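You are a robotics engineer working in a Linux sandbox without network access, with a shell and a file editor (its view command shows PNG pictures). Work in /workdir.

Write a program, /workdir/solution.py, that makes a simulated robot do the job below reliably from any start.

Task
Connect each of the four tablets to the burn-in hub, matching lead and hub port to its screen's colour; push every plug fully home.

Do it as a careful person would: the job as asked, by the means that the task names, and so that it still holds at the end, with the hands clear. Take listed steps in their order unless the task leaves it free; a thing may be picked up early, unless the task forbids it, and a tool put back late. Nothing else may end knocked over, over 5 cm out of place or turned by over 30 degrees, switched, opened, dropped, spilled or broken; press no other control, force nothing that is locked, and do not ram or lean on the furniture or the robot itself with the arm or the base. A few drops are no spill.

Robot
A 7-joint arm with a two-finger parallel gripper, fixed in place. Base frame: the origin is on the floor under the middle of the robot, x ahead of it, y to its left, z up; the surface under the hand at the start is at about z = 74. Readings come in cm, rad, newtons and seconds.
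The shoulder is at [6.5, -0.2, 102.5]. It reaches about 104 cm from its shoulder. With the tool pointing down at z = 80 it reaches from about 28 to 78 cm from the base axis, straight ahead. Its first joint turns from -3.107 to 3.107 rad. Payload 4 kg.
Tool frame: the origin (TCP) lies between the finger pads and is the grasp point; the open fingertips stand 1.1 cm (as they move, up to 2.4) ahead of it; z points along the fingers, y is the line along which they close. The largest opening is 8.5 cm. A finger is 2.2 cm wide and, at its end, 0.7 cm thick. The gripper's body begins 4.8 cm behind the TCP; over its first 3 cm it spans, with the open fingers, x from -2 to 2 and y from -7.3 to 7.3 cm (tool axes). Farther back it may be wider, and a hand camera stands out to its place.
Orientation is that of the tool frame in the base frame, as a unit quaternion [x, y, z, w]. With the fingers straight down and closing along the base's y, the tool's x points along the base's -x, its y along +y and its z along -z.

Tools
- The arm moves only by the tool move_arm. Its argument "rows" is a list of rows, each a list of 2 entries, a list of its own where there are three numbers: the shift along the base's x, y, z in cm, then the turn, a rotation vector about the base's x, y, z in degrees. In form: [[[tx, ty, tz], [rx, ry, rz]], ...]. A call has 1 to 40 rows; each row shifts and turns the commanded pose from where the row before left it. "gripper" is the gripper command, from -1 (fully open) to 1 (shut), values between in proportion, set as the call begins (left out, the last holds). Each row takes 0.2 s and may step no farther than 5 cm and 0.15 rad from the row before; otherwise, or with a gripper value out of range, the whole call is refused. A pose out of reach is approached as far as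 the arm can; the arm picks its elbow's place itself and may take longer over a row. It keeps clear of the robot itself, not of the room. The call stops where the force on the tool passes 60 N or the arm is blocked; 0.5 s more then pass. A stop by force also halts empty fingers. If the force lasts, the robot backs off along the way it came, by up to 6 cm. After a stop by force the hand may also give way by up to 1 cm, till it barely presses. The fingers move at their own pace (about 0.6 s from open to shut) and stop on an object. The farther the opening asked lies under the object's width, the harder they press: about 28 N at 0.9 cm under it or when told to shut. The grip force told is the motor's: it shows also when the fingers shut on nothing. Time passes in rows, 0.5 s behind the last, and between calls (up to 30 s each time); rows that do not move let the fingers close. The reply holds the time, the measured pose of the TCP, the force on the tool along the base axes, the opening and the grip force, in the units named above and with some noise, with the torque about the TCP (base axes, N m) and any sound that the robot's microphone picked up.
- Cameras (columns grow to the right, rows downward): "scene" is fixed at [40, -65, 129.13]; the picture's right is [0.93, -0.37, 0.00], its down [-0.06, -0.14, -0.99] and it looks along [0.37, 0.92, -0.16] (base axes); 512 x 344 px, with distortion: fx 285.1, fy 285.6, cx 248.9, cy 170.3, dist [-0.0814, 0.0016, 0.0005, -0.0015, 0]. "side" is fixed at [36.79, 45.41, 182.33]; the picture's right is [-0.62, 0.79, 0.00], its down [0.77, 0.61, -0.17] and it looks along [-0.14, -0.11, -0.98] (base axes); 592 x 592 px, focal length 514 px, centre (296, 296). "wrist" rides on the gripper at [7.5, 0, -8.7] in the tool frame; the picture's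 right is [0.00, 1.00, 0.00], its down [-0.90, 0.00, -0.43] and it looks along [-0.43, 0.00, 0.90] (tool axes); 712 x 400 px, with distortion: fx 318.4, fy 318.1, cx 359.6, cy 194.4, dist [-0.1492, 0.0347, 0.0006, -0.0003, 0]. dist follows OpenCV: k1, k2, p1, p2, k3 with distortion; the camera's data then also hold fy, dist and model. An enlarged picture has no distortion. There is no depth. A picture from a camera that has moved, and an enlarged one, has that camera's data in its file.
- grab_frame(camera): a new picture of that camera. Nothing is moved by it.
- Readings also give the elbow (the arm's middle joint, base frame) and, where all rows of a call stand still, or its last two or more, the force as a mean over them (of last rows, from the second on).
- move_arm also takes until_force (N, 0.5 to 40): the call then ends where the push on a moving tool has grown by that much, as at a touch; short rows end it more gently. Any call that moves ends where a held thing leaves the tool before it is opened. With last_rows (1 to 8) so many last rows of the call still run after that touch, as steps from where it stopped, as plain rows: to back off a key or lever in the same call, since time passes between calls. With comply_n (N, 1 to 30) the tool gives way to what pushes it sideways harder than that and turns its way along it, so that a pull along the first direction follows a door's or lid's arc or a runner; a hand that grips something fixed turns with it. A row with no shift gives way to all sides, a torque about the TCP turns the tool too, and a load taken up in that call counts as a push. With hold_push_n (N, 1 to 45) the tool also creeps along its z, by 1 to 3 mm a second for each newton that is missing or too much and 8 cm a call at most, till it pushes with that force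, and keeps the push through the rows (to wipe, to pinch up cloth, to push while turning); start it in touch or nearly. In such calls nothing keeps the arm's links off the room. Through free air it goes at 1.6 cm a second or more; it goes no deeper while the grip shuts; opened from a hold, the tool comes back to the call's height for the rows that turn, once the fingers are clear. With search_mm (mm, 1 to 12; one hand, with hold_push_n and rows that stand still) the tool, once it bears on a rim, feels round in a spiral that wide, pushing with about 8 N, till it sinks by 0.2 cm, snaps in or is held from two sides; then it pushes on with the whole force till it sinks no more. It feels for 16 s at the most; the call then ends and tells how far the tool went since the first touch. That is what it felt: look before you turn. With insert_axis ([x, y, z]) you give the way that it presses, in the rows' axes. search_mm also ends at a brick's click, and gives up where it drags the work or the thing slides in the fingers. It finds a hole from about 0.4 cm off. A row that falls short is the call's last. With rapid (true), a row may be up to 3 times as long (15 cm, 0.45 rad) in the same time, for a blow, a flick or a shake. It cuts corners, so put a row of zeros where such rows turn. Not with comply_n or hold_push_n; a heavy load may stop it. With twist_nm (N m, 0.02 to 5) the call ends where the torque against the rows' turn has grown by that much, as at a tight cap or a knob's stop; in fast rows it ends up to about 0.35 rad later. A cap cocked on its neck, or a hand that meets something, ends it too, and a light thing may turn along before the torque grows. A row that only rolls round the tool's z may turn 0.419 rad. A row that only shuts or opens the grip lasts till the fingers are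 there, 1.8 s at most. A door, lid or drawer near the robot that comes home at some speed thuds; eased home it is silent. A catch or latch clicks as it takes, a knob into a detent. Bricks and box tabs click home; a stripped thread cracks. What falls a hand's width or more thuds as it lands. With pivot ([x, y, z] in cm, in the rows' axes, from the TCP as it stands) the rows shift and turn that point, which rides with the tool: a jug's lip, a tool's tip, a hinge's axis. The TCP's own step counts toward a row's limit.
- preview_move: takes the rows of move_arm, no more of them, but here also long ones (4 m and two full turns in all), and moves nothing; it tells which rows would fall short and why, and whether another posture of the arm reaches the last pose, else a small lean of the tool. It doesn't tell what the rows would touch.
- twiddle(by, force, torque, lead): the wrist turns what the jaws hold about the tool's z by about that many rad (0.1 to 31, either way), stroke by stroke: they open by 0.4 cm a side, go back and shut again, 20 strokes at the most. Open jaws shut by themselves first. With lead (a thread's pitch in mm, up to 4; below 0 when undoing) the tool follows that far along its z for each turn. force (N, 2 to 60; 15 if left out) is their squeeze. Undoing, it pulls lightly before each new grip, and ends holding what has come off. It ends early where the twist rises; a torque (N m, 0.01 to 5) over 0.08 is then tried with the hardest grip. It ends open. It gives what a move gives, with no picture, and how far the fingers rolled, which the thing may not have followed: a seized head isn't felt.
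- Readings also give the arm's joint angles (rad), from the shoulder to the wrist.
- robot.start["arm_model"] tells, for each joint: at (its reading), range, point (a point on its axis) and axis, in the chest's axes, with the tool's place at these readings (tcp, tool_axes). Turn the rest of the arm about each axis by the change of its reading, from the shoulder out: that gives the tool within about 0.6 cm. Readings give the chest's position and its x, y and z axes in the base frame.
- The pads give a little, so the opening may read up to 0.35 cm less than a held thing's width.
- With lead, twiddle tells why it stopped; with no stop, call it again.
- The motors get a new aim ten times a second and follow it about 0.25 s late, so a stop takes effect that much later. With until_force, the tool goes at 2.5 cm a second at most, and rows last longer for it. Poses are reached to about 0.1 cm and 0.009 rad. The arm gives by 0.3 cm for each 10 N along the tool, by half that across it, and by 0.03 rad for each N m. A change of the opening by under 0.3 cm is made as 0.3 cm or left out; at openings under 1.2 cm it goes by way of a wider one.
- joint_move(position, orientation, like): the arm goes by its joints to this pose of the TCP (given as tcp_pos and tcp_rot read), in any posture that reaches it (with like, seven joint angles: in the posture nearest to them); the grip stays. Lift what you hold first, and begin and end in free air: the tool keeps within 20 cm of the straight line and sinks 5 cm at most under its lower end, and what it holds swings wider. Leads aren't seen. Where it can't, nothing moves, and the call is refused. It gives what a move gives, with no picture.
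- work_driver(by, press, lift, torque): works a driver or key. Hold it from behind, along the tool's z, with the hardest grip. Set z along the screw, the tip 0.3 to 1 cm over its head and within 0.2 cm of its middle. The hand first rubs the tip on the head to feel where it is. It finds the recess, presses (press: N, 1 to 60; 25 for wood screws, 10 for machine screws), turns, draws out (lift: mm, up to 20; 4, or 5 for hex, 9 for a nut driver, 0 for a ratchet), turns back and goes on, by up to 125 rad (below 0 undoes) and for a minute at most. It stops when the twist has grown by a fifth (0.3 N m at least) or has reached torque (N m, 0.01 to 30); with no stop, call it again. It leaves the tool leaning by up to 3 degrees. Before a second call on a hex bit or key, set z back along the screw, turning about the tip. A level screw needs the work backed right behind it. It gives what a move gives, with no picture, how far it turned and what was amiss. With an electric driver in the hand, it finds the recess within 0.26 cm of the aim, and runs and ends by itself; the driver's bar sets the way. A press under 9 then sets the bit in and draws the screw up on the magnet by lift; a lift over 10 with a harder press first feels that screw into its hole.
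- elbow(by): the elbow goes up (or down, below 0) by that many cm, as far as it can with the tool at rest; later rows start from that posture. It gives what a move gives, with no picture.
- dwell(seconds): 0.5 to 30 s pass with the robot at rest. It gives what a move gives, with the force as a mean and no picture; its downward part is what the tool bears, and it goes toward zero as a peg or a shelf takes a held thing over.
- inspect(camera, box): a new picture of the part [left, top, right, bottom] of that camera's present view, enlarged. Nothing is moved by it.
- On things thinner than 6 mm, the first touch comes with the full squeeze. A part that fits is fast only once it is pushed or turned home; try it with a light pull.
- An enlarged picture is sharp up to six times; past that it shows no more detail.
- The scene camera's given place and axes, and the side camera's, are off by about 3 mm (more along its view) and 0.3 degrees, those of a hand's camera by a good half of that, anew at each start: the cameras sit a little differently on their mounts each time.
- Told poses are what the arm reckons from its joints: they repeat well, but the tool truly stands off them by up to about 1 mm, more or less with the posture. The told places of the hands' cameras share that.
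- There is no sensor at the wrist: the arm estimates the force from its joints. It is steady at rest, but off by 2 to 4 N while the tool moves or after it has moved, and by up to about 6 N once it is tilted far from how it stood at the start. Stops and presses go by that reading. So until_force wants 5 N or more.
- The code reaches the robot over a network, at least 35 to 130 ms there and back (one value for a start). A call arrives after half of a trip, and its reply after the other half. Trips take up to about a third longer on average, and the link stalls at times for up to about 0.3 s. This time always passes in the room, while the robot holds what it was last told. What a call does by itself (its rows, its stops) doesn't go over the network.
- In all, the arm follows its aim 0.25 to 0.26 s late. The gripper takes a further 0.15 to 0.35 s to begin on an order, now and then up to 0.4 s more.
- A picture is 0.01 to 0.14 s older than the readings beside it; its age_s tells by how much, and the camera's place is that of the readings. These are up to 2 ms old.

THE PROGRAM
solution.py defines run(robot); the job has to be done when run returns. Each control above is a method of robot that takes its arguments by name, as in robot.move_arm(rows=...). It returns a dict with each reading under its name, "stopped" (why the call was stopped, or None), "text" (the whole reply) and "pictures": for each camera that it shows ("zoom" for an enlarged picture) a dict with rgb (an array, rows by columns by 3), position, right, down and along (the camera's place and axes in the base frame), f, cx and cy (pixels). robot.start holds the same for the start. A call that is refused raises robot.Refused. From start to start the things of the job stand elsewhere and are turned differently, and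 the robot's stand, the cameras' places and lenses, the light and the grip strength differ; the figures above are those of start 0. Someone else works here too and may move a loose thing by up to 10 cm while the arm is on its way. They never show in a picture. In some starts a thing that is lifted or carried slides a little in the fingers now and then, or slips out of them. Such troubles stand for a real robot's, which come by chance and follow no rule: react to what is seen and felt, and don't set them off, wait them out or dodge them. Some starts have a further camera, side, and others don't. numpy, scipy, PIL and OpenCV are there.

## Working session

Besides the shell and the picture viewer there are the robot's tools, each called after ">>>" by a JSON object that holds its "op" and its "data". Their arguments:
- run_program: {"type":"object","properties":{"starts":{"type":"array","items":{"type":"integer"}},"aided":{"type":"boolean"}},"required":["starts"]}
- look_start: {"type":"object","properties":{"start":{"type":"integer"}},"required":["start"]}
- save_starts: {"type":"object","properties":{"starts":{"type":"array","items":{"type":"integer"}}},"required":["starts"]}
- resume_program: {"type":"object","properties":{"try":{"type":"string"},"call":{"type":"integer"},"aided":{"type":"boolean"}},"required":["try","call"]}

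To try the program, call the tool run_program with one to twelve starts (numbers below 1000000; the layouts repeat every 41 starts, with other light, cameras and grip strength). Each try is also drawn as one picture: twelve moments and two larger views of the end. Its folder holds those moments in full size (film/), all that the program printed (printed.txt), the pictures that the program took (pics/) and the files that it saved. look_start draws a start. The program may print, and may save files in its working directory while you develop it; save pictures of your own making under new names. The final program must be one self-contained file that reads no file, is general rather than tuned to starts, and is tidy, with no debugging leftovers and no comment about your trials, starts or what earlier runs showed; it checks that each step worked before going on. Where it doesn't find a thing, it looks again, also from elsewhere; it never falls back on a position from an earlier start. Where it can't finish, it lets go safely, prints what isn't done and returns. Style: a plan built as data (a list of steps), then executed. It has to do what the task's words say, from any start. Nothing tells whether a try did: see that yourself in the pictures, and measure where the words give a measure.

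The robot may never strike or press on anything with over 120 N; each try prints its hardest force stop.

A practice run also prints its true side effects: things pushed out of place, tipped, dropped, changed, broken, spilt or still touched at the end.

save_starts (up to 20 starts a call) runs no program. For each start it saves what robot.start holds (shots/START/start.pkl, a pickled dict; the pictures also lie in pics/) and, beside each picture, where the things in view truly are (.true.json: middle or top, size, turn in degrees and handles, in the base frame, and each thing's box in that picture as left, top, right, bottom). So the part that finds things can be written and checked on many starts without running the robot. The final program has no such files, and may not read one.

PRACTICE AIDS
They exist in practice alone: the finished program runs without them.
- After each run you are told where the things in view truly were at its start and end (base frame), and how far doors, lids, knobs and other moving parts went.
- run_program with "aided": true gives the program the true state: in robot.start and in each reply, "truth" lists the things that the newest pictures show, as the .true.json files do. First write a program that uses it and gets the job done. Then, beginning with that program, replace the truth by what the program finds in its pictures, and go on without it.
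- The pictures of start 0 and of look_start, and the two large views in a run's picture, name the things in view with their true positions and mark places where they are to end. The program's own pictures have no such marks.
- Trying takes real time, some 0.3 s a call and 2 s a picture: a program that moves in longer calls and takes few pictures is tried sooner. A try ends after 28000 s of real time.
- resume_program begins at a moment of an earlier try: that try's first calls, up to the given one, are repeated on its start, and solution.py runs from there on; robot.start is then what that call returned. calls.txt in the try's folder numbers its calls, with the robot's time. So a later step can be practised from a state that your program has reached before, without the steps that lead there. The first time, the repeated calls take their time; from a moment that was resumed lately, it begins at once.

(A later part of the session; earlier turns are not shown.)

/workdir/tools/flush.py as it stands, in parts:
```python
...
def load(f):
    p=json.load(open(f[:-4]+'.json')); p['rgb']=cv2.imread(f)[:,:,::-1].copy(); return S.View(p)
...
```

```bash
cd /workdir; ls runs/036_start342/pics | grep png | awk 'NR>=95 && NR<=175' | tr '\n' ' '; echo; cat runs/036_start342/pics/384_wrist.json; echo; cat runs/036_start342/pics/401_wrist.json; echo; cat tools/charts.py
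```

```text
227_zoom.png 228_zoom.png 229_zoom.png 231_zoom.png 238_wrist.png 241_zoom.png 242_wrist.png 260_wrist.png 261_zoom.png 263_zoom.png 264_zoom.png 265_zoom.png 266_zoom.png 267_zoom.png 268_zoom.png 269_zoom.png 270_zoom.png 272_zoom.png 280_wrist.png 282_zoom.png 283_wrist.png 302_wrist.png 303_zoom.png 305_zoom.png 306_zoom.png 307_zoom.png 308_zoom.png 309_zoom.png 310_zoom.png 311_zoom.png 312_zoom.png 314_zoom.png 322_wrist.png 324_zoom.png 325_wrist.png 343_wrist.png 344_zoom.png 346_zoom.png 347_zoom.png 348_zoom.png 349_zoom.png 350_zoom.png 351_zoom.png 352_zoom.png 354_zoom.png 358_zoom.png 366_zoom.png 367_zoom.png 368_zoom.png 369_zoom.png 370_zoom.png 371_zoom.png 372_zoom.png 374_zoom.png 381_wrist.png 383_zoom.png 384_wrist.png 401_wrist.png 402_zoom.png 404_zoom.png 405_zoom.png 406_zoom.png 407_zoom.png 408_zoom.png 409_zoom.png 410_zoom.png 412_zoom.png 419_wrist.png 421_zoom.png 422_wrist.png 439_wrist.png 440_zoom.png 442_wrist.png 443_zoom.png 448_zoom.png 449_zoom.png 450_zoom.png 451_zoom.png 452_zoom.png 453_zoom.png 454_zoom.png 
{"position": [31.38, 67.62, 89.39], "right": [0.7066, -0.7077, -0.0005], "down": [-0.6395, -0.6387, 0.4279], "along": [-0.3032, -0.302, -0.9039], "f": 318.4, "cx": 359.6, "cy": 194.4, "fy": 318.1, "dist": [-0.1492, 0.0347, 0.0006, -0.0003, 0], "model": "radial", "age_s": 0.117}
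{"position": [29.23, 65.49, 94.04], "right": [0.703, -0.7112, 0.0005], "down": [-0.6703, -0.6622, 0.3348], "along": [-0.2378, -0.2356, -0.9423], "f": 318.4, "cx": 359.6, "cy": 194.4, "fy": 318.1, "dist": [-0.1492, 0.0347, 0.0006, -0.0003, 0], "model": "radial", "age_s": 0.113}
import sys,cv2,glob,numpy as np
# charts.py run first last : chart + hover side by side for each hover in the call range
d=sys.argv[1]; lo,hi=int(sys.argv[2]),int(sys.argv[3])
num=lambda f:int(f[-7:-4])
charts=sorted(glob.glob(d+'/chart_*.png')); rows=[]
for h in sorted(glob.glob(d+'/hover_*.png')):
    if lo<=num(h)<=hi:
        c=[c for c in charts if num(c)<num(h)][-1]
        a=cv2.imread(c)[:330,150:920]; b=cv2.imread(h); b=cv2.resize(b,None,fx=330/b.shape[0],fy=330/b.shape[0])[:330,100:490]
        cv2.putText(a,h[-7:-4],(5,20),0,0.6,(0,0,0),2); rows.append(np.hstack([a,b]))
cv2.imwrite('/workdir/tmp/a.png',np.vstack(rows))
```

```bash
cd /workdir; cat > tools/sheet.py <<'E'
import sys,cv2,glob,numpy as np,os
d=sys.argv[1]; nums=[int(x) for x in sys.argv[3:]]; cols=int(sys.argv[2]); ims=[]
for n in nums:
    f=glob.glob(f'{d}/pics/{n:03d}_*.png')[0]
    a=cv2.imread(f); w=1500//cols; a=cv2.resize(a,(w,int(w*400/712)),interpolation=cv2.INTER_AREA)
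    cv2.putText(a,str(n),(5,20),0,0.6,(0,0,255),2); ims.append(a)
while len(ims)%cols: ims.append(np.zeros_like(ims[0]))
cv2.imwrite('/workdir/tmp/a.png',np.vstack([np.hstack(ims[i:i+cols]) for i in range(0,len(ims),cols)]))
E
python3 tools/sheet.py runs/036_start342 3 347 349 351 367 369 371 405 407 409 449 451 453
```

```text
(no output)
```

View /workdir/tmp/a.png

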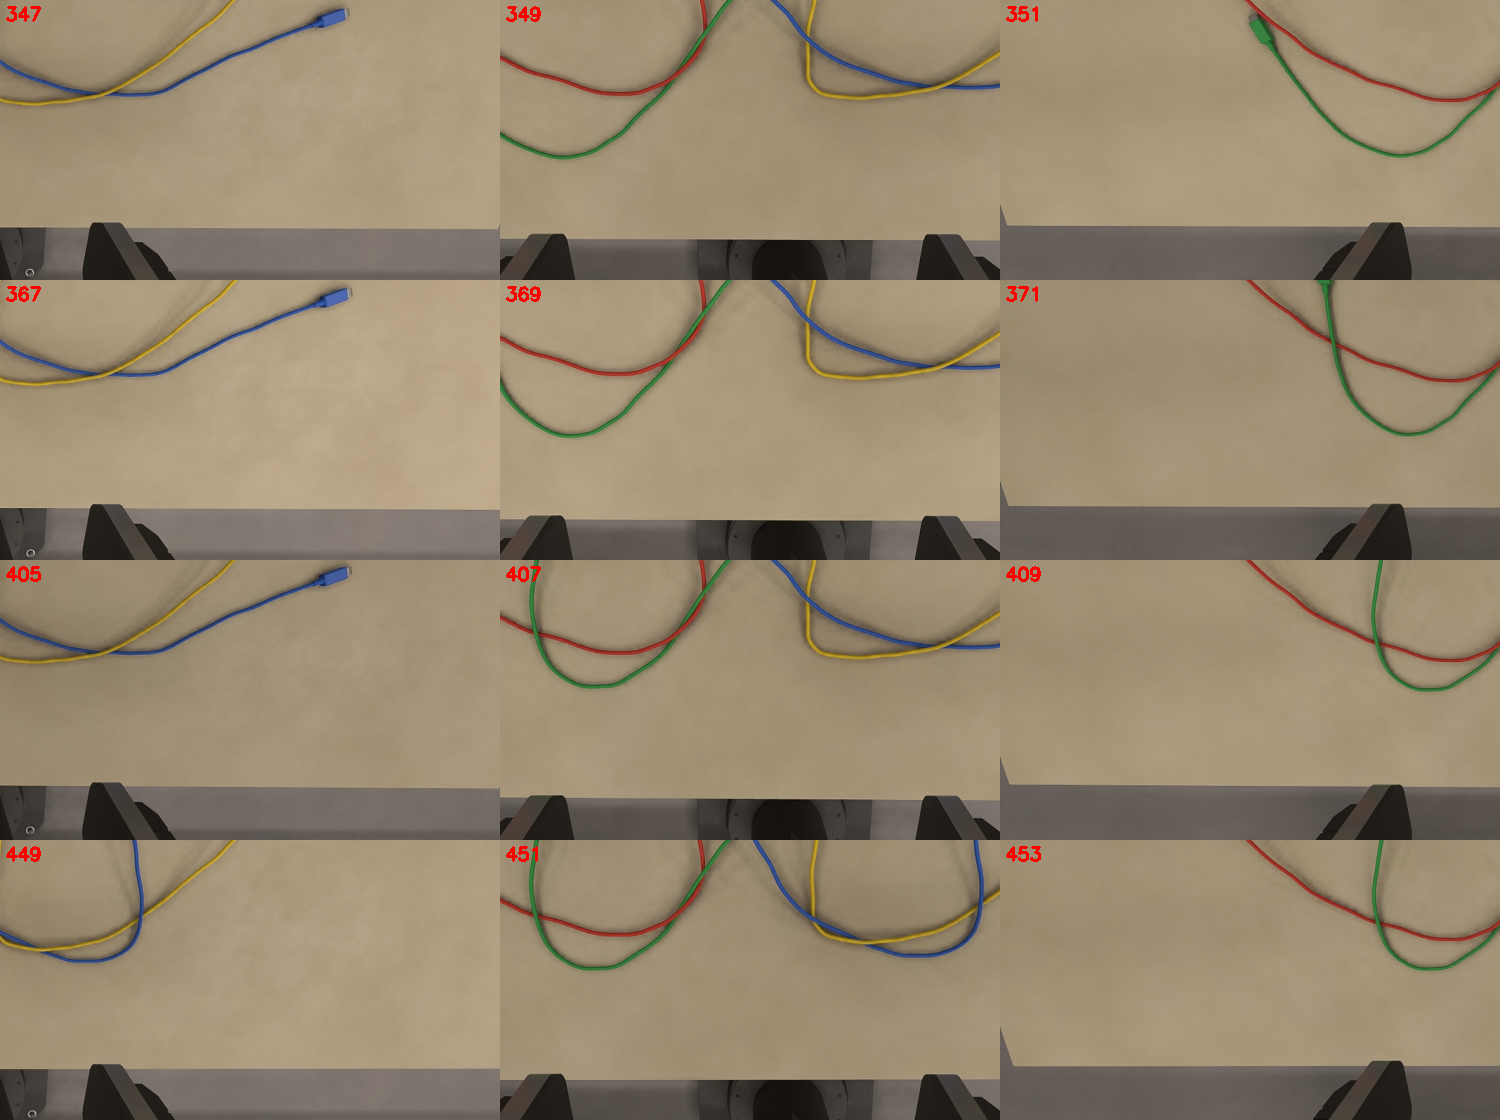

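```bash
cd /workdir; python3 tools/sheet.py runs/036_start342 3 442 443 448 456 458 465 472 478 481 483 492 494
```

```text
(no output)
```

View /workdir/tmp/a.png

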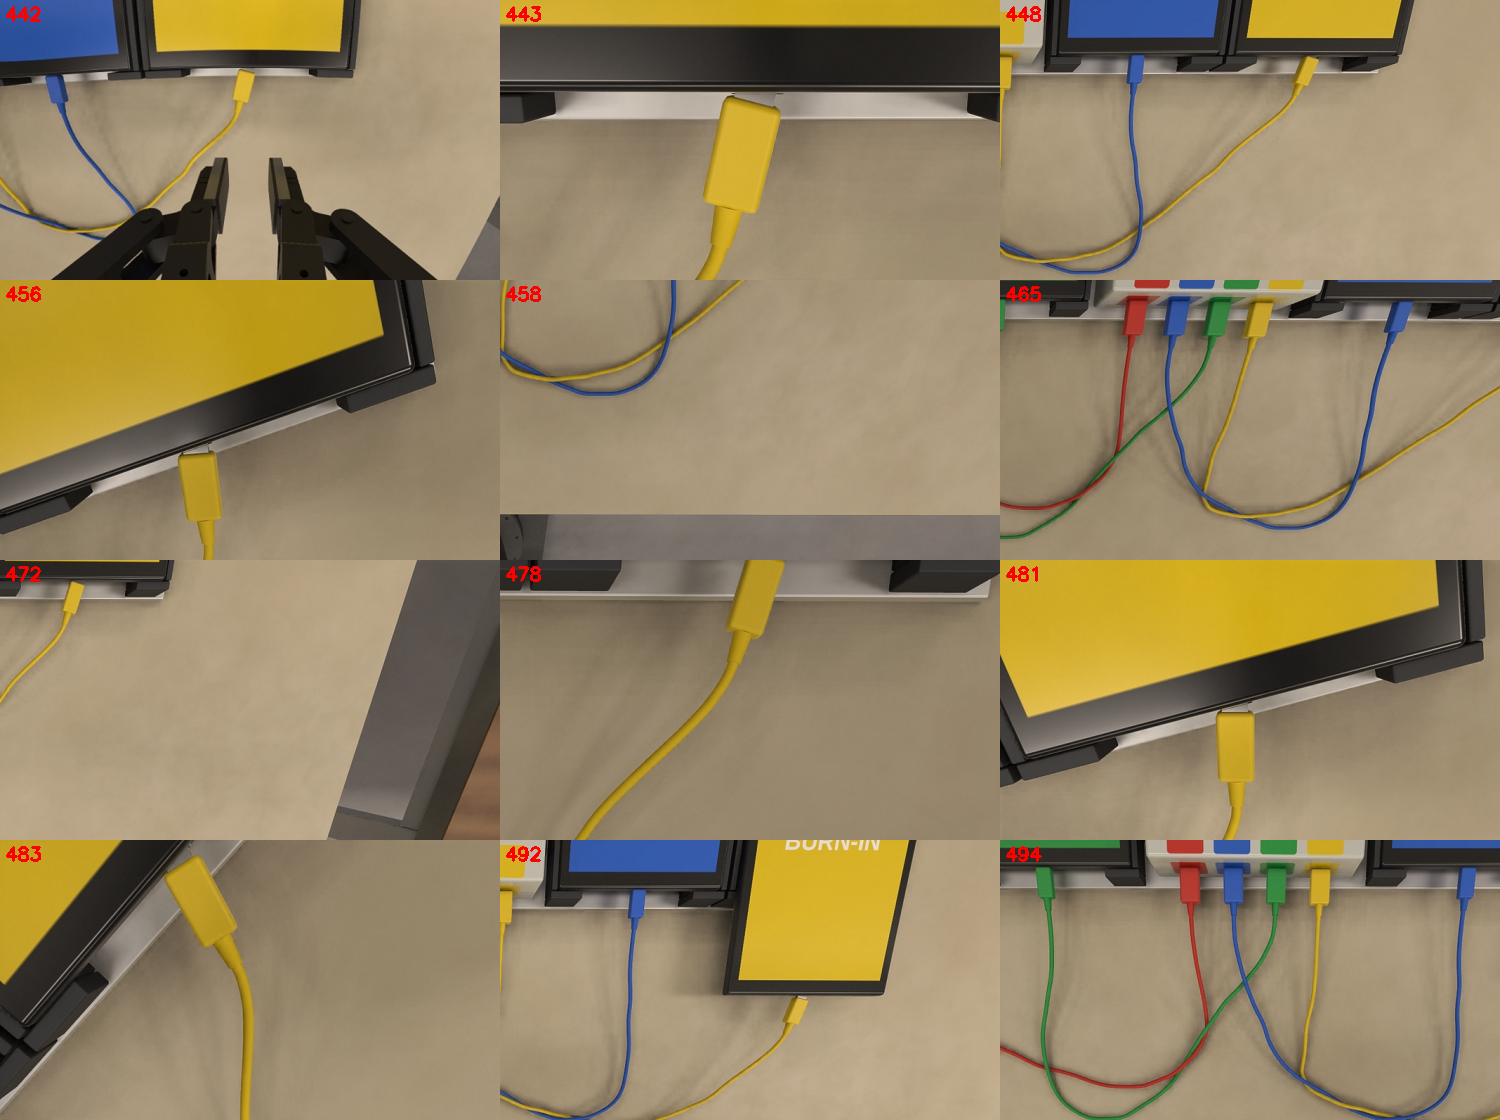

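```bash
cd /workdir; ls runs/036_start342/pics | grep png | awk 'NR<=96' | tr '\n' ' '; echo; python3 - <<'E'
import json,glob,numpy as np
for f in sorted(glob.glob('runs/036_start342/pics/*_wrist.json'))[:45]:
    j=json.load(open(f)); print(f[-14:-11], j['position'], end=' | ')
E
```

```text
000_scene.png 000_side.png 000_wrist.png 005_wrist.png 007_wrist.png 010_wrist.png 012_wrist.png 015_wrist.png 017_wrist.png 020_wrist.png 022_zoom.png 023_zoom.png 024_zoom.png 025_zoom.png 026_zoom.png 027_zoom.png 034_zoom.png 035_zoom.png 036_zoom.png 037_zoom.png 038_zoom.png 039_zoom.png 040_zoom.png 042_zoom.png 043_zoom.png 044_zoom.png 045_zoom.png 046_zoom.png 047_zoom.png 048_zoom.png 050_zoom.png 052_zoom.png 053_zoom.png 054_zoom.png 055_zoom.png 056_zoom.png 057_zoom.png 058_zoom.png 061_zoom.png 069_wrist.png 071_zoom.png 072_wrist.png 093_wrist.png 094_zoom.png 097_zoom.png 098_zoom.png 099_zoom.png 100_zoom.png 101_zoom.png 102_zoom.png 103_zoom.png 104_zoom.png 107_zoom.png 109_zoom.png 110_zoom.png 111_zoom.png 112_zoom.png 113_zoom.png 114_zoom.png 115_zoom.png 118_zoom.png 126_wrist.png 128_zoom.png 129_wrist.png 148_wrist.png 149_zoom.png 152_zoom.png 153_zoom.png 154_zoom.png 155_zoom.png 156_zoom.png 157_zoom.png 158_zoom.png 159_zoom.png 161_zoom.png 164_zoom.png 180_zoom.png 181_zoom.png 182_zoom.png 183_zoom.png 184_zoom.png 185_zoom.png 186_zoom.png 187_zoom.png 189_zoom.png 197_wrist.png 199_zoom.png 200_wrist.png 219_wrist.png 220_zoom.png 223_zoom.png 224_zoom.png 225_zoom.png 226_zoom.png 227_zoom.png 228_zoom.png 
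000 [-1.39, 37.13, 116.89] | 005 [26.83, 45.49, 123.94] | 007 [36.76, 47.53, 127.99] | 010 [45.0, 56.95, 97.63] | 012 [41.52, 57.65, 101.73] | 015 [45.32, 46.66, 97.79] | 017 [44.8, 56.92, 97.84] | 020 [34.77, 57.14, 97.85] | 069 [46.19, 50.17, 90.84] | 072 [47.36, 51.12, 89.42] | 093 [45.46, 49.34, 93.99] | 126 [66.31, 30.69, 90.9] | 129 [67.42, 31.54, 89.59] | 148 [65.35, 29.39, 94.05] | 197 [38.59, 57.77, 90.75] | 200 [39.62, 58.82, 89.43] | 219 [37.75, 56.97, 93.94] | 238 [16.39, 75.69, 93.06] | 242 [17.69, 76.51, 91.51] | 260 [17.21, 76.1, 94.61] | 280 [43.45, 52.65, 90.87] | 283 [44.66, 53.75, 89.37] | 302 [42.77, 51.73, 94.08] | 322 [41.05, 55.37, 91.0] | 325 [42.26, 56.41, 89.38] | 343 [40.31, 54.43, 93.96] | 381 [30.11, 66.99, 90.93] | 384 [31.38, 67.62, 89.39] | 401 [29.23, 65.49, 94.04] | 419 [54.9, 42.08, 90.89] | 422 [56.13, 42.9, 89.41] | 439 [53.99, 40.91, 93.97] | 442 [65.48, 29.58, 93.99] | 697 [54.06, 40.87, 94.0] | 700 [45.4, 49.4, 94.02] | 703 [42.85, 51.93, 93.94] | 706 [40.32, 54.43, 94.1] | 709 [37.81, 57.01, 93.94] | 712 [29.26, 65.5, 94.0] | 715 [17.24, 76.15, 94.66] | 
```

```bash
cd /workdir; python3 tools/sheet.py runs/036_start342 3 128 148 149 153 181 224 264 306 347 405 439 442; python3 - <<'E'
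import cv2,numpy as np,glob
ims=[cv2.resize(cv2.imread(glob.glob(f'/workdir/runs/036_start342/pics/{n:03d}_*.png')[0]),(500,281)) for n in (149,152,180,223,263,305,346,366,404,448,443,440)]
for a,n in zip(ims,(149,152,180,223,263,305,346,366,404,448,443,440)): cv2.putText(a,str(n),(5,20),0,0.6,(0,0,255),2)
cv2.imwrite('/workdir/tmp/a.png',np.vstack([np.hstack(ims[i:i+3]) for i in range(0,12,3)]))
E
```

```text
(no output)
```

View /workdir/tmp/a.png

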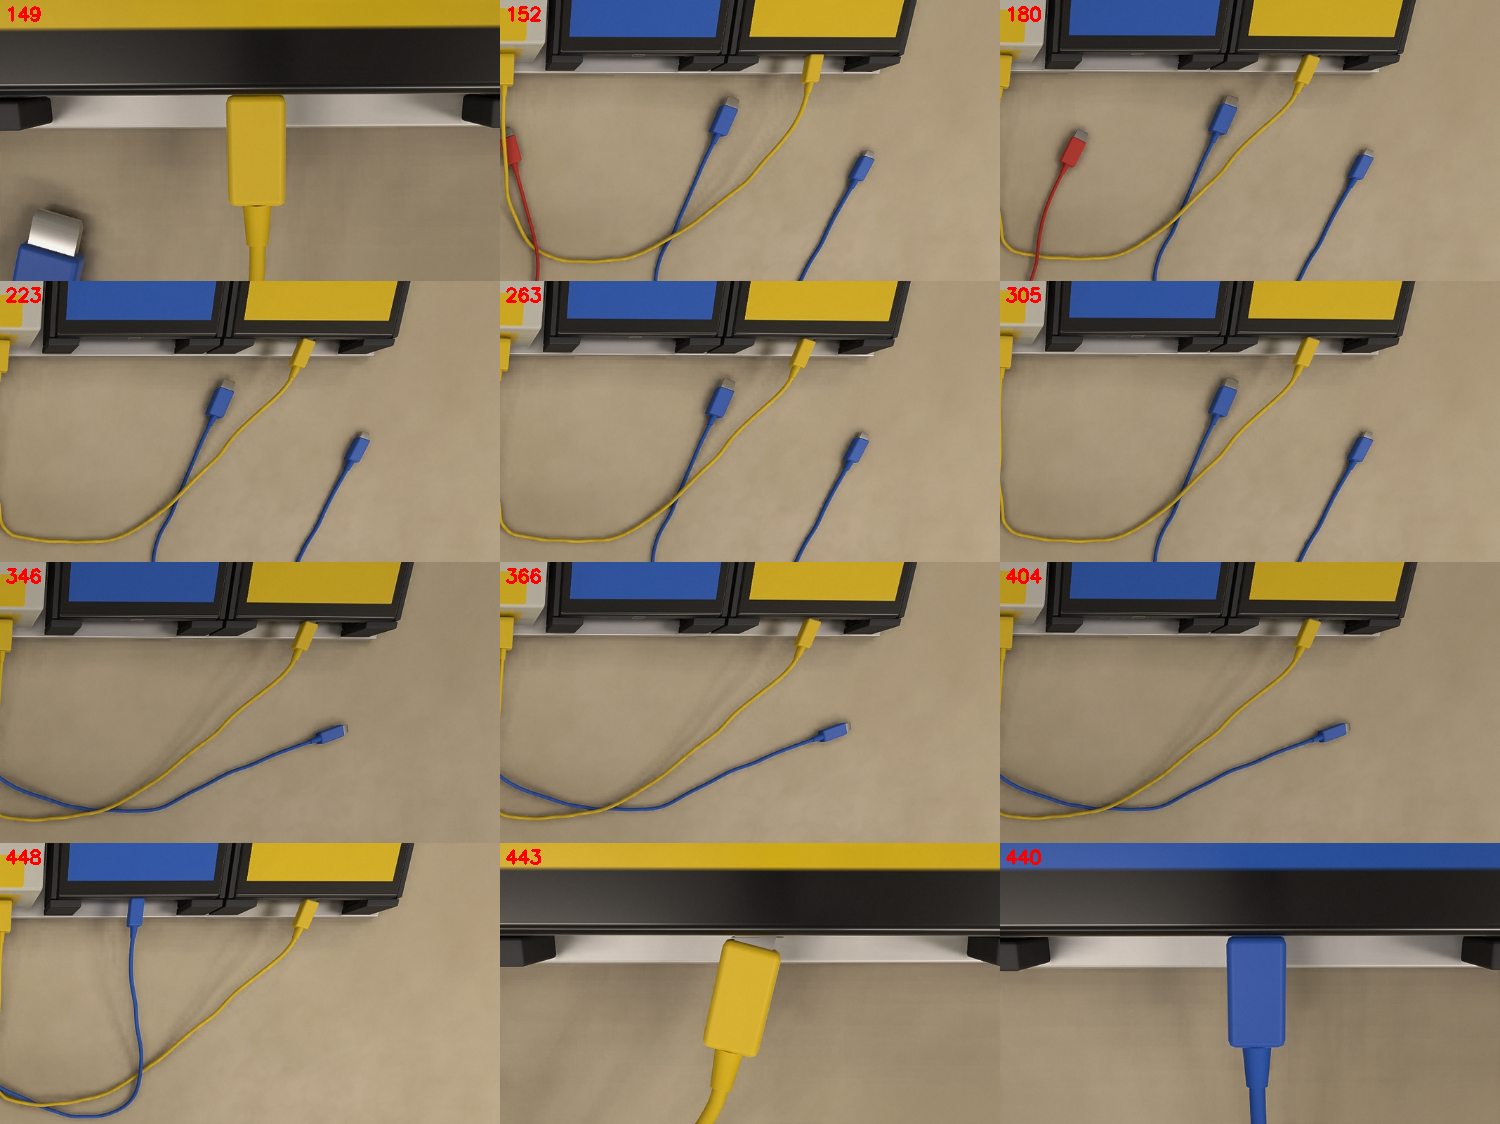

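```bash
cd /workdir; python3 tools/sheet.py runs/036_start342 3 154 155 161 164 182 183; cat src/4_table.py src/5_grip.py
```

```text
# ---------------------------------------------------------------- what lies on the table

class Chart:
    """Pictures laid flat on a level patch: where each lead's colour shows on it."""

    def __init__(self, views, middle, heading, half_across, half_along, step):
        self.middle, self.step, self.eye = middle, step, views[0].position
        self.directions = np.array([level(heading + np.pi / 2), level(heading)])
        self.grid = plane_grid(middle, *self.directions, half_across, half_along, step)
        self.seen = np.zeros(self.grid.shape[:2], bool)
        self.masks = {colour: self.seen.copy() for colour in COLOURS}
        for view in views:
            pixels = view.project(self.grid)
            inside = view.inside(pixels)
            for colour, mask in colour_masks(view.sample(pixels), backdrop_of(view.rgb), 0.3).items():
                self.masks[colour] |= mask & inside
            self.seen |= view.clear_of_hand(self.grid)
        self.clutter = np.any(list(self.masks.values()), axis=0)

    def cells(self, points):
        """The column and row of these points."""
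        return (points - self.middle) @ self.directions.T / self.step + np.array(self.seen.shape[::-1]) // 2

    def read(self, image, points):
        column, row = np.moveaxis(np.atleast_2d(self.cells(points)), -1, 0)
        return ndimage.map_coordinates(image.astype(float), [row, column], order=1)

    def room(self, taken):
        """Each cell's distance from the nearest taken one."""
        return cv2.distanceTransform((~taken).astype(np.uint8), cv2.DIST_L2, 5) * self.step

    def distances(self, point):
        return np.linalg.norm((self.grid - point)[..., :2], axis=-1)

    def shadow(self, points):
        """The cells that the hull of these points hides from the camera."""
        rays = points - self.eye
        flat = self.eye + rays * (self.middle[2] - self.eye[2]) / rays[:, 2:]
        image = np.zeros(self.seen.shape, np.uint8)
        hull = cv2.convexHull(np.round(16 * self.cells(flat)).astype(np.int32))
        cv2.fillConvexPoly(image, hull, 1, shift=4)
        return image > 0


def plug_seeds(chart, rack, colour, seated):
    """Where that colour lies thicker than a cord, the thickest first; seated plugs are left out."""
    bridged = chart.room(chart.room(chart.masks[colour]) > 0.5) > 0.5
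    mask = (chart.masks[colour] | bridged & chart.clutter) & (rack.out(chart.grid) > 0.3)
    for plug in seated:
        mask &= chart.room(chart.shadow(np.vstack(plug.parts()))) > 0.35
    thickness = cv2.GaussianBlur(mask.astype(np.float32), (0, 0), 0.6 / chart.step)
    peaks = (thickness > 0.36) & (thickness == ndimage.maximum_filter(thickness, round(2.4 / chart.step)))
    return list(chart.grid[peaks][np.argsort(-thickness[peaks])])


def match_plug(view, rack, colour, kinds, near, reach):
    """The plug of that colour that lies within reach of that point, or None: every kind is
    tried at every heading, flat and on its edge."""
    if not kinds:
        return None
    middle = np.append(near[:2], rack.table + 0.45)
    chart = Chart([view], middle, 0, reach + 3, reach + 3, 0.06)
    mine = chart.masks[colour]
    unknown = chart.clutter | ~view.inside(view.project(chart.grid))
    evidence = np.where(mine, 1, np.where(unknown, 0.2, -1)).astype(np.float32)
    border = round(reach / chart.step)
    best = (-np.inf,)
    for kind, roll, heading in product(kinds, (0, np.pi / 2), np.arange(48) * np.pi / 24):
        centre = np.append(middle[:2], rack.table + (kind.width if roll else kind.height - 0.06) / 2)
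        guess = Plug(colour, kind, centre + kind.length / 2 * level(heading), plug_axes(heading, 0, roll))
        body, boot, nose = (chart.shadow(part)[border:-border, border:-border] for part in guess.parts())
        shape, nose = (body | boot).astype(np.float32), (nose & ~body).astype(np.float32)
        score = cv2.matchTemplate(evidence, shape, cv2.TM_CCORR)
        score -= 2 * cv2.matchTemplate(mine.astype(np.float32), nose, cv2.TM_CCORR)
        _, top, _, cell = cv2.minMaxLoc(score)
        if top > best[0]:
            shift = (np.array(cell) - border) @ chart.directions * chart.step
            best = top, top / shape.sum(), replace(guess, place=guess.place + shift)
    _, filled, guess = best
    if filled < 0.35:
        return None
    plug = refine_plug(view, guess, [0.3, 0.3, 0.15, 0.15, 0.06, 0.12], [0.3, 0.15, 0.1, 0.07, 0.06])
    log('  match', colour, plug.kind.name, 'EDGE' * bool(plug.on_edge), round(best[0] * chart.step ** 2, 2), round(filled, 2), round(plug.quality, 2))  #DEV
    return plug if plug.quality > 0.35 else None


def leads_over(chart, plug):
    """The colours of the leads that lie against a plug or cross over its cord near it."""
    distances = chart.distances(plug.middle)
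    pieces, _ = ndimage.label(chart.masks[plug.colour], np.ones((3, 3)))
    uncut = np.isin(pieces, pieces[distances < 0.8]) & (pieces > 0)
    near = distances < 1.8
    if uncut.any() and distances[uncut].max() < 14:
        near |= chart.distances(chart.grid[uncut][np.argmax(distances[uncut])]) < 0.7
    return [colour for colour, mask in chart.masks.items() if colour != plug.colour and (mask & near).any()]


def trace_cord(chart, plug):
    """Points about a cm apart from a plug's middle along its cord, as far as it can be followed."""
    cord, way, hidden = chart.grid[chart.masks[plug.colour]], -level(plug.heading), 0
    points = [np.append(plug.middle[:2], chart.middle[2]) + along * way for along in range(3)]
    while len(points) < 40 and hidden < 8:
        ahead = points[-1] + way
        near = cord[np.linalg.norm(cord - ahead, axis=1) < 0.7 + 0.15 * hidden]
        hidden = 0 if len(near) else hidden + 1
        points.append(ahead if hidden else near.mean(0))
        way = unit(0.5 * way + points[-1] - points[-2])
    return np.array(points)


# ---------------------------------------------------------------- choosing where to take hold

LOW = 0.15                  # the fingertips over the table in a full grip
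HIGH = {WIDE: 0.46, SMALL: 0.36}    # and in a grip over a cord that lies alongside
CARRY = 4.6                 # how far a plug is lifted to be carried
PINCH_OPENING = 1.5
LEAD_REACH = 38.0           # how far apart a lead's ends may be taken, with slack to spare
PITCHES = (0, 0.1, 0.2, 0.3, 0.4, 0.5, 0.6, 0.7)


@dataclass(frozen=True)
class Grip:
    """A pose in which to close the fingers. Only a direct one can put a plug into its port."""
    tcp: np.ndarray
    axes: np.ndarray
    direct: bool = False

    @classmethod
    def at(cls, spot, height, heading, pitch, direct=False):
        """The grip with the fingertips over that spot and their lowest edge at that height."""
        axes = attitude(heading, pitch)
        tip = np.append(spot[:2], height + PAD_HALF * abs(np.sin(pitch)))
        return cls(tip - FINGERTIP * axes[:, 2], axes, direct)

    def raised(self, by=0.0):
        return self.tcp + by * UP, self.axes

    def hover(self):
        """The pose from which to look at what is to be gripped."""
        heading, pitch, _ = angles_of(self.axes)
        back = 4.5 * np.clip(1 - pitch / 0.4, 0, 1)
        return self.tcp - 8.5 * self.axes[:, 2] - back * level(heading), self.axes

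    @property
    def reached(self):
        return comfortable(*self.raised()) and comfortable(*self.hover())


def any_grip(spot, height, heading, turns):
    """A grip at that spot that the arm reaches, turned and pitched as little as can be; or None."""
    grips = (Grip.at(spot, height, heading + turn, pitch)
             for turn in turns for pitch in PITCHES + (-0.1, -0.2, -0.3))
    return next((grip for grip in grips if grip.reached), None)


def body_grip(plug, spot, height):
    """A grip round a plug at that spot, only to move it elsewhere; or None."""
    turns = (0, np.pi, 0.25, -0.25, np.pi + 0.25, np.pi - 0.25, 0.5, -0.5)
    return any_grip(spot, height, plug.heading, turns)


def direct_grip(plug, floor, pitch):
    """The grip on a plug with its underside at that height from which it can go fully home."""
    back = max(0.5 - 0.65 * np.sin(pitch), 0.27) + PAD_HALF * np.cos(pitch)
    return Grip.at(plug.point(-back), floor + max(LOW - 0.2 * pitch, 0.07), plug.heading, pitch, direct=True)


def port_pitches(port):
    """The pitches with which the arm reaches a port; steep ones hold badly, so only at need."""
    pitches = [pitch for pitch in PITCHES
               if comfortable(*direct_grip(port, port.place[2] - port.kind.height / 2, pitch).raised())]
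    return [pitch for pitch in pitches if pitch <= max(0.3, pitches[0])]


def grip_for_port(plug, rack):
    """The most upright grip that reaches both a plug on the table and its port, or None."""
    grips = (direct_grip(plug, rack.table, pitch) for pitch in port_pitches(rack.ports[plug.key]))
    return None if plug.on_edge else next((grip for grip in grips if grip.reached), None)


def choose_grip(plug, rack):
    grip = grip_for_port(plug, rack) or body_grip(plug, plug.middle, rack.table + LOW)
    if grip is None:
        raise Trouble("the plug is out of reach")
    return grip


def sits_well(held):
    """Whether a plug, given in tool axes, is held firmly and can go home with the fingers clear."""
    corners = np.array([[PAD_HALF, 0, FINGERTIP - 2.8], [PAD_HALF, 0, FINGERTIP], [-PAD_HALF, 0, FINGERTIP]])
    along, _, up = ((corners - held.place) @ held.axes).T
    return along.max() < -0.12 and up.min() < 0 and along[1:].mean() > 0.1 - held.kind.length


class Surroundings:
    """What is in the fingers' way on a chart."""

    def __init__(self, chart, rack, seated):
        self.chart, self.rack, self.seated = chart, rack, seated

    def obstacles(self, own, cords=True, noses=True):
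        """The cells of other plugs, if asked out to their noses, and if asked of the cords;
        the cells marked as own are left out."""
        chart = self.chart
        others = (chart.clutter & ~own).astype(np.uint8)
        others = cv2.morphologyEx(others, cv2.MORPH_OPEN, np.ones((2, 2))) > 0
        plugs = np.any([chart.room(~(mask & others)) > 0.45 for mask in chart.masks.values()], axis=0)
        return (chart.room(plugs) < (1.3 if noses else 0.6)) | (others & cords)

    def round_plug(self, plug, **which):
        """The obstacles other than that plug and the start of its cord."""
        chart, (body, boot, _) = self.chart, plug.parts()
        outline = chart.shadow(body) | chart.shadow(np.vstack([boot, boot - plug.axes[:, 0]]))
        return self.obstacles((chart.room(outline) < 0.3) & chart.masks[plug.colour], **which)

    def has_room(self, grip, opening, taken):
        """Whether the fingers can come down to that grip at that opening, and close."""
        ahead, aside = plug_axes(angles_of(grip.axes)[0]).T[:2]
        tips, pads, knuckles = (
            plane_grid(grip.tcp + (FINGERTIP - up) * grip.axes[:, 2], aside, ahead,
                       opening / 2 + thick, half, 0.1)
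            for up, thick, half in ((0, FINGER_THICK + 0.1, PAD_HALF + 0.2), (3, 1.4, 1.5), (5, 2.8, 1.5)))
        for plug in self.seated:
            along, across, _ = np.moveaxis((pads - plug.place) @ plug.axes, -1, 0)
            if ((along > -plug.kind.length - BOOT) & (np.abs(across) < plug.kind.width / 2)).any():
                return False
        return (self.chart.read(taken, tips).max() < 0.5 and self.rack.out(tips).min() > 1.2
                and self.rack.out(knuckles).min() > 0.3)

    def covered(self, plug):
        """Whether another lead lies across the plug's body or nose."""
        chart, (body, _, nose) = self.chart, plug.parts()
        inner = chart.room(~(chart.shadow(body) | chart.shadow(nose))) > 0.12
        return (inner & chart.clutter & ~chart.masks[plug.colour]).sum() * chart.step ** 2 > 0.06

    def overhung(self, plug):
        """Whether the plug lies where the cords of seated plugs are still off the table."""
        return any(np.linalg.norm(other.place - plug.middle) < 11.5 for other in self.seated)

    def opening(self, plug, grip, **which):
        """The opening with which the fingers can come down on either side of the plug, or None."""
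        taken, across = self.round_plug(plug, **which), np.ptp(plug.parts()[0] @ grip.axes[:, 1]) + 0.1
        return next((gap for gap in (across + 1.2, across + 0.7) if self.has_room(grip, gap, taken)), None)

    def pinch(self, plug, spot):
        """A grip on the plug's cord at that spot, or None if it isn't straight and clear there."""
        chart = self.chart
        stretch = chart.grid[chart.masks[plug.colour] & (chart.distances(spot) < 1.3)]
        if len(stretch) * chart.step ** 2 < 0.4 or not 3 < self.rack.out(spot) < 29:
            return None
        middle = stretch.mean(0)
        spreads, directions = np.linalg.eigh(np.cov((stretch - middle)[:, :2].T))
        if spreads[0] > 0.19 ** 2 or spreads[1] < 0.6 ** 2:
            return None
        along = np.append(directions[:, 1], 0)
        along *= np.sign(along @ (plug.middle - middle))
        grip = any_grip(middle, self.rack.table + 0.05, heading_of(along), (0, np.pi))
        strand = np.abs((chart.grid - middle) @ np.cross(UP, along)) < 0.5
        own = chart.masks[plug.colour] & (strand | (chart.distances(plug.middle) < 2))
        return grip if grip and self.has_room(grip, PINCH_OPENING, self.obstacles(own)) else None


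def free_spots(chart, rack, near):
    """Places on the table with no lead round them, the roomiest and nearest first."""
    room = chart.room(chart.clutter | ~chart.seen)[::8, ::8]
    spots = chart.grid[::8, ::8] * [1, 1, 0] + rack.table * UP
    out = rack.out(spots)
    usable = (out > 7) & (out < 24) & (np.abs(rack.aside(spots)) < RACK_HALF_WIDTH - 5)
    score = np.minimum(room, 5) - 0.12 * np.linalg.norm((spots - near)[..., :2], axis=-1)
    return spots[usable][np.argsort(-score[usable])]


def choose_pull(chart, rack, cord, grip, anchor):
    """Where to draw a pinched cord so that its plug, trailing it, comes to lie in the clear.
    cord runs from the plug to the pinch; anchor is where the lead is plugged in, or None."""
    room = chart.room(chart.clutter & np.all([chart.distances(point) > 1.1 for point in cord], axis=0))
    links = np.linalg.norm(np.diff(cord, axis=0), axis=1)
    reach = np.inf if anchor is None else max(LEAD_REACH - links.sum(), np.linalg.norm(cord[-1] - anchor))
    away, (heading, pitch, _) = heading_of(cord[-1] - cord[-3]), angles_of(grip.axes)
    options = []
    for turn in np.arange(-5, 6) * 0.3:
        chain = cord.copy()
        for length in range(1, 21):
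            chain[-1] += level(away + turn)
            for i in reversed(range(len(links))):
                chain[i] = chain[i + 1] + links[i] * unit(chain[i] - chain[i + 1])
            swing = wrap(heading_of(chain[-1] - chain[-3]) - away)
            goal = Grip.at(chain[-1], rack.table + 0.3, heading + swing, pitch)
            if not (4 < rack.out(chain[-1]) < 30 and comfortable(*goal.raised())):
                break
            slack = anchor is None or np.linalg.norm(chain[-1] - anchor) < reach
            if slack and np.linalg.norm(chain[0] - cord[0]) > 2.5 and 5 < rack.out(chain[0]) < 25:
                score = min(chart.read(room, chain[0])[0], 4) - 0.08 * length - 0.3 * abs(turn)
                options.append((score, goal))
    return max(options, key=lambda option: option[0])[1] if options else None
```

View /workdir/tmp/a.png

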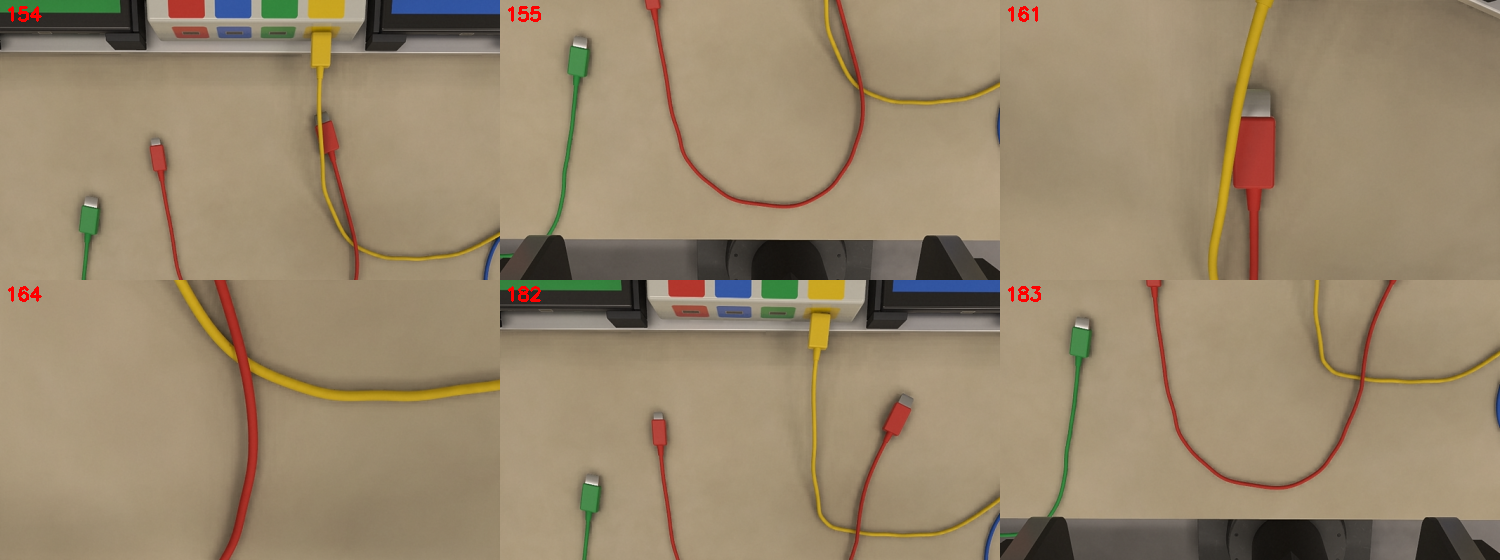

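```bash
cd /workdir; cat src/2_fit.py; cat tools/make.sh; cat tmp/probe.py; for k in DRAW HIGH SHOVE BURIED "force on the tool"; do echo $k $(grep -l "$k" runs/0[12]*/log.txt | wc -l) $(cat runs/0[12]*/log.txt | grep -c "$k"); done; ls runs/0[12]*/log.txt | wc -l
```

```text
# ---------------------------------------------------------------- fitting outlines to pictures

def find_edges(view, backdrop, points, outward, tangents, hues, reach):
    """Pixels where the picture has an edge within reach of each outline point, and which of
    them were found. With a hue, the edge is where that colour ends; with nan, any edge."""
    per_cm = np.median(view.focal[0] / np.linalg.norm(points - view.position, axis=1))
    step, side = 0.5 / per_cm, 10
    count = int(np.ceil(reach / step)) + side
    steps = np.arange(-count, count + 1) * step
    line = points[:, None] + steps[None, :, None] * outward[:, None]
    profile = np.mean([view.sample(view.project(line + along / per_cm * tangents[:, None]))
                       for along in (-3, -1.5, 0, 1.5, 3)], axis=0)
    coloured = ~np.isnan(hues)
    tint = (chroma(profile, backdrop) * np.exp(-1j * np.radians(np.nan_to_num(hues)))[:, None])
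    tint = tint.real - 0.8 * np.abs(tint.imag)
    tint = np.clip(tint, 0, 0.9)
    fall = -ndimage.gaussian_filter1d(tint, 3.0, axis=1, order=1) * 7.5
    slope = np.linalg.norm(ndimage.gaussian_filter1d(profile, 2.0, axis=1, order=1), axis=2) * 5
    strength = np.where(coloured[:, None], fall / 0.14, slope / 14)
    nearness = 1 - 0.5 * (steps / (reach + side * step)) ** 2
    peak = np.argmax((strength * nearness)[:, side:-side], axis=1) + side
    rows = np.arange(len(points))
    window = profile[rows[:, None], peak[:, None] + np.arange(-side, side + 1)]
    within, without = window[:, :3].mean(1), window[:, -3:].mean(1)
    contrast = within - without
    share = np.einsum("ijk,ik->ij", window - without[:, None], contrast)
    share /= (contrast ** 2).sum(1)[:, None] + 1
    by_share = np.clip(share, 0, 1).sum(1) - side - 0.5
    before, top, after = (slope[rows, peak + i] for i in (-1, 0, 1))
    by_slope = np.clip(0.5 * (before - after) / np.minimum(before - 2 * top + after, -1e-6), -1, 1)
    offset = steps[peak] + step * np.where(coloured, by_share, by_slope)
    pixels = view.project(points + offset[:, None] * outward)
    found = (strength[rows, peak] > 1) & (peak > side) & (peak < len(steps) - side - 1)
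    return pixels, found & view.inside(pixels, 5)


def fit_outline(view, outline, pose, start, spread, reaches):
    """Move a thing till its outline lies on the picture's edges.

    outline(x, fine) gives points, outward and along directions in the thing's own axes, and
    their hues; pose(x) gives its place and axes. x is held to the start within the spread.
    Returns x, its covariance and the share of the coloured outline that found its edge."""
    x, share, covariance = np.array(start, float), 0.0, np.diag(np.square(spread))
    backdrop = backdrop_of(view.rgb)
    for reach in reaches:
        place, axes = pose(x)
        edges = outline(x, reach < 0.08)
        shown = view.inside(view.project(place + edges[0] @ axes.T), 5)
        if shown.sum() < 8:
            return x, covariance, 0.0
        own, outward, tangents, hues = (part[shown] for part in edges)
        points, outward, tangents = place + own @ axes.T, outward @ axes.T, tangents @ axes.T
        pixels, found = find_edges(view, backdrop, points, outward, tangents, hues, reach)
        normals = unit(view.project(points + 0.01 * tangents) - view.project(points))[:, ::-1] * [1, -1]

        def misses(y):
            at, turned = pose(y)
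            return ((view.project(at + own @ turned.T) - pixels) * normals).sum(1)[found]

        per_cm = view.focal[0] / np.linalg.norm(place - view.position)
        noise = max(0.7, 0.15 * reach * per_cm)
        for _ in range(4):
            miss = misses(x)
            slopes = np.array([(misses(x + 1e-4 * change) - miss) / 1e-4 for change in np.eye(len(x))]).T
            weight = 0.25 / (noise ** 2 + miss ** 2)
            covariance = np.linalg.inv(slopes.T * weight @ slopes + np.diag(1 / np.square(spread)))
            x = x - covariance @ (slopes.T * weight @ miss + (x - start) / np.square(spread))
        coloured = ~np.isnan(hues)
        close = np.abs(misses(x)) < max(1.5, 0.025 * per_cm)
        share = float((close & coloured[found]).sum() / max(coloured.sum(), 1))
    return x, covariance, share


def crosses_box(eye, points, middle, half):
    """Which lines of sight from the eye through the points pass through a box along the axes."""
    direction = points - eye
    direction = np.where(np.abs(direction) < 1e-9, 1e-9, direction)
    a, b = (middle - half - eye) / direction, (middle + half - eye) / direction
    return np.minimum(a, b).max(-1) < np.maximum(a, b).min(-1)


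def box_outline(eye, middle, half, radius, spacing, directions=(0, 1, 2)):
    """The straight parts of a rounded box's outline as seen from the eye."""
    parts = [np.zeros((0, 3, 3))]
    inner = np.asarray(half) - radius
    for i in directions:
        tangent, first, second = np.roll(np.eye(3), -i, axis=0)
        along = np.linspace(-0.9, 0.9, max(2, round(1.8 * inner[i] / spacing))) * inner[i]
        for a in (first, -first):
            for b in (second, -second):
                core = middle + (a + b) * inner
                normal = unit(np.cross(tangent, core - eye))
                normal *= np.sign(normal @ (a + b))
                if normal @ a >= 0 and normal @ b >= 0:
                    parts.append(np.array([[core + radius * normal + t * tangent, normal, tangent]
                                           for t in along]))
    return np.concatenate(parts)


def straight_edge(middle, tangent, half, outward, spacing):
    along = np.linspace(-half, half, max(2, round(2 * half / spacing)))
    return np.array([[np.add(middle, t * np.array(tangent)), outward, tangent] for t in along], float)


# ---------------------------------------------------------------- plugs

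@dataclass(frozen=True)
class Kind:
    """A kind of plug: a coloured body with a metal nose. Its own x points to the nose and its
    origin is the middle of the body's front."""
    name: str
    length: float
    width: float
    height: float
    rounding: float
    nose: float
    nose_width: float
    nose_height: float


WIDE = Kind("wide", 2.58, 1.583, 0.972, 0.189, 0.908, 1.201, 0.468)
SMALL = Kind("small", 2.289, 1.238, 0.796, 0.182, 0.662, 0.835, 0.27)
KINDS = (WIDE, SMALL)
BOOT = 1.0                  # the sleeve between the body and the cord


def plug_outline(kind, colour, eye, with_nose):
    """The edges of a plug that show from the eye, which is given in the plug's own axes."""
    body = box_outline(eye, np.array([-kind.length / 2, 0, 0]),
                       np.array([kind.length, kind.width, kind.height]) / 2, kind.rounding, 0.05)
    nose_half = np.array([kind.nose, kind.nose_width, kind.nose_height]) / 2
    nose_middle = np.array([kind.nose / 2, 0, 0])
    in_front = eye[0] > 0
    hidden = crosses_box(eye, body[:, 0], np.array([-kind.length - 1.0, 0, 0]), np.array([1.0, 0.33, 0.3]))
    hidden &= body[:, 0, 0] < 0.3 - kind.length
    if in_front:
        hidden |= crosses_box(eye, body[:, 0], nose_middle, nose_half + 0.05)
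    parts = [body[~hidden]]
    up = np.sign(eye[2])
    if eye[0] > 0.1 * abs(eye[2]):
        root = [0, 0, up * nose_half[2]]
        parts.append(straight_edge(root, [0, 1, 0], 0.85 * nose_half[1], [0, 0, -up], 0.07))
    coloured = sum(len(part) for part in parts)
    if with_nose:
        shank = np.array([nose_half[0] - 0.17, *nose_half[1:]])
        parts.append(box_outline(eye, nose_middle - [0.08, 0, 0], shank, 0, 0.05, directions=(0,)))
    edges = np.concatenate(parts)
    hues = np.where(np.arange(len(edges)) < coloured, HUES[colour], np.nan)
    return edges[:, 0], edges[:, 1], edges[:, 2], hues


def plug_axes(heading, pitch=0.0, roll=0.0):
    """A plug's own axes; pitch lifts its nose."""
    return Rotation.from_euler("ZYX", [heading, -pitch, roll]).as_matrix()


def box_corners(start, end, width, height):
    """The corners of a box that runs from start to end along x."""
    return np.array(list(product((start, end), (-width / 2, width / 2), (-height / 2, height / 2))))


@dataclass
class Plug:
    """A plug where it is or is to be: place is the middle of its body's front."""
    colour: str
    kind: Kind
    place: np.ndarray
    axes: np.ndarray
    quality: float = 0.0

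    def point(self, along):
        return self.place + along * self.axes[:, 0]

    @property
    def key(self):
        return self.colour, self.kind

    @property
    def middle(self):
        return self.point(-self.kind.length / 2)

    @property
    def heading(self):
        return heading_of(self.axes[:, 0])

    @property
    def on_edge(self):
        return abs(self.axes[2, 1]) > 0.75

    def in_tool(self, hand):
        return replace(self, place=(self.place - hand.tcp) @ hand.axes, axes=hand.axes.T @ self.axes)

    def in_room(self, hand):
        return replace(self, place=hand.tcp + hand.axes @ self.place, axes=hand.axes @ self.axes)

    def parts(self):
        """The corners of its body, its boot and its nose."""
        kind = self.kind
        return [self.place + corners @ self.axes.T for corners in (
            box_corners(-kind.length, 0, kind.width - 0.1, kind.height - 0.1),
            box_corners(-kind.length - BOOT, -kind.length, 0.5, 0.4),
            box_corners(0.1, kind.nose, kind.nose_width, kind.nose_height))]


def refine_plug(view, guess, spread, reaches, hand=None):
    """The plug whose outline fits the picture; spread is in the guess's level axes. With a
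    hand, the edges that show against its fingers are left out."""
    frame = plug_axes(guess.heading)

    def pose(x):
        return guess.place + frame @ x[:3], plug_axes(*x[3:])

    def outline(x, fine):
        place, axes = pose(x)
        eye = (view.position - place) @ axes
        edges = plug_outline(guess.kind, guess.colour, eye, fine and not guess.on_edge)
        if hand is None:
            return edges
        shown = ~hand.in_line_with_fingers(view.position, place + edges[0] @ axes.T)
        return [part[shown] for part in edges]

    start = [0, 0, 0, guess.heading, np.arcsin(guess.axes[2, 0]), np.arctan2(*guess.axes[2, 1:])]
    x, _, share = fit_outline(view, outline, pose, start, spread, reaches)
    return Plug(guess.colour, guess.kind, *pose(x), share)


def fit_held(view, guess, hand):
    """The plug in the fingers: first how far it has slid and tipped, then how high it sits."""
    rough = refine_plug(view, guess, [0.5, 0.1, 0.01, 0.01, 0.3, 0.01], [1.0, 0.5, 0.25, 0.12], hand)
    return refine_plug(view, rough, [0.2, 0.1, 0.25, 0.02, 0.1, 0.02], [0.1, 0.07, 0.05, 0.05], hand)
#!/bin/bash
# make.sh dev [extra tail] | final
cd /workdir
if [ "$1" = final ]; then cat src/*.py | grep -v '#DEV$' > solution.py; else cat src/*.py tools/tail.py $2 > solution.py; fi
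python -m py_compile solution.py && wc -l solution.py

def run(robot):
    job = Job(_Spy(robot)); job.pushed = set(product(COLOURS, KINDS))
    job.hand.shift(25 * UP)
    execute(job, [Step("locate")])
    execute(job, [Step("check", (c, WIDE)) for c in ("blue", "red", "green")] + [Step("withdraw")])
    print(''.join(l for l in open('log.txt') if 'CHECK' in l or 'push' in l or 'heard' in l or 'grip' in l))
DRAW 45 85
HIGH 52 89
SHOVE 3 6
BURIED 34 73
force on the tool 78 178
79
```

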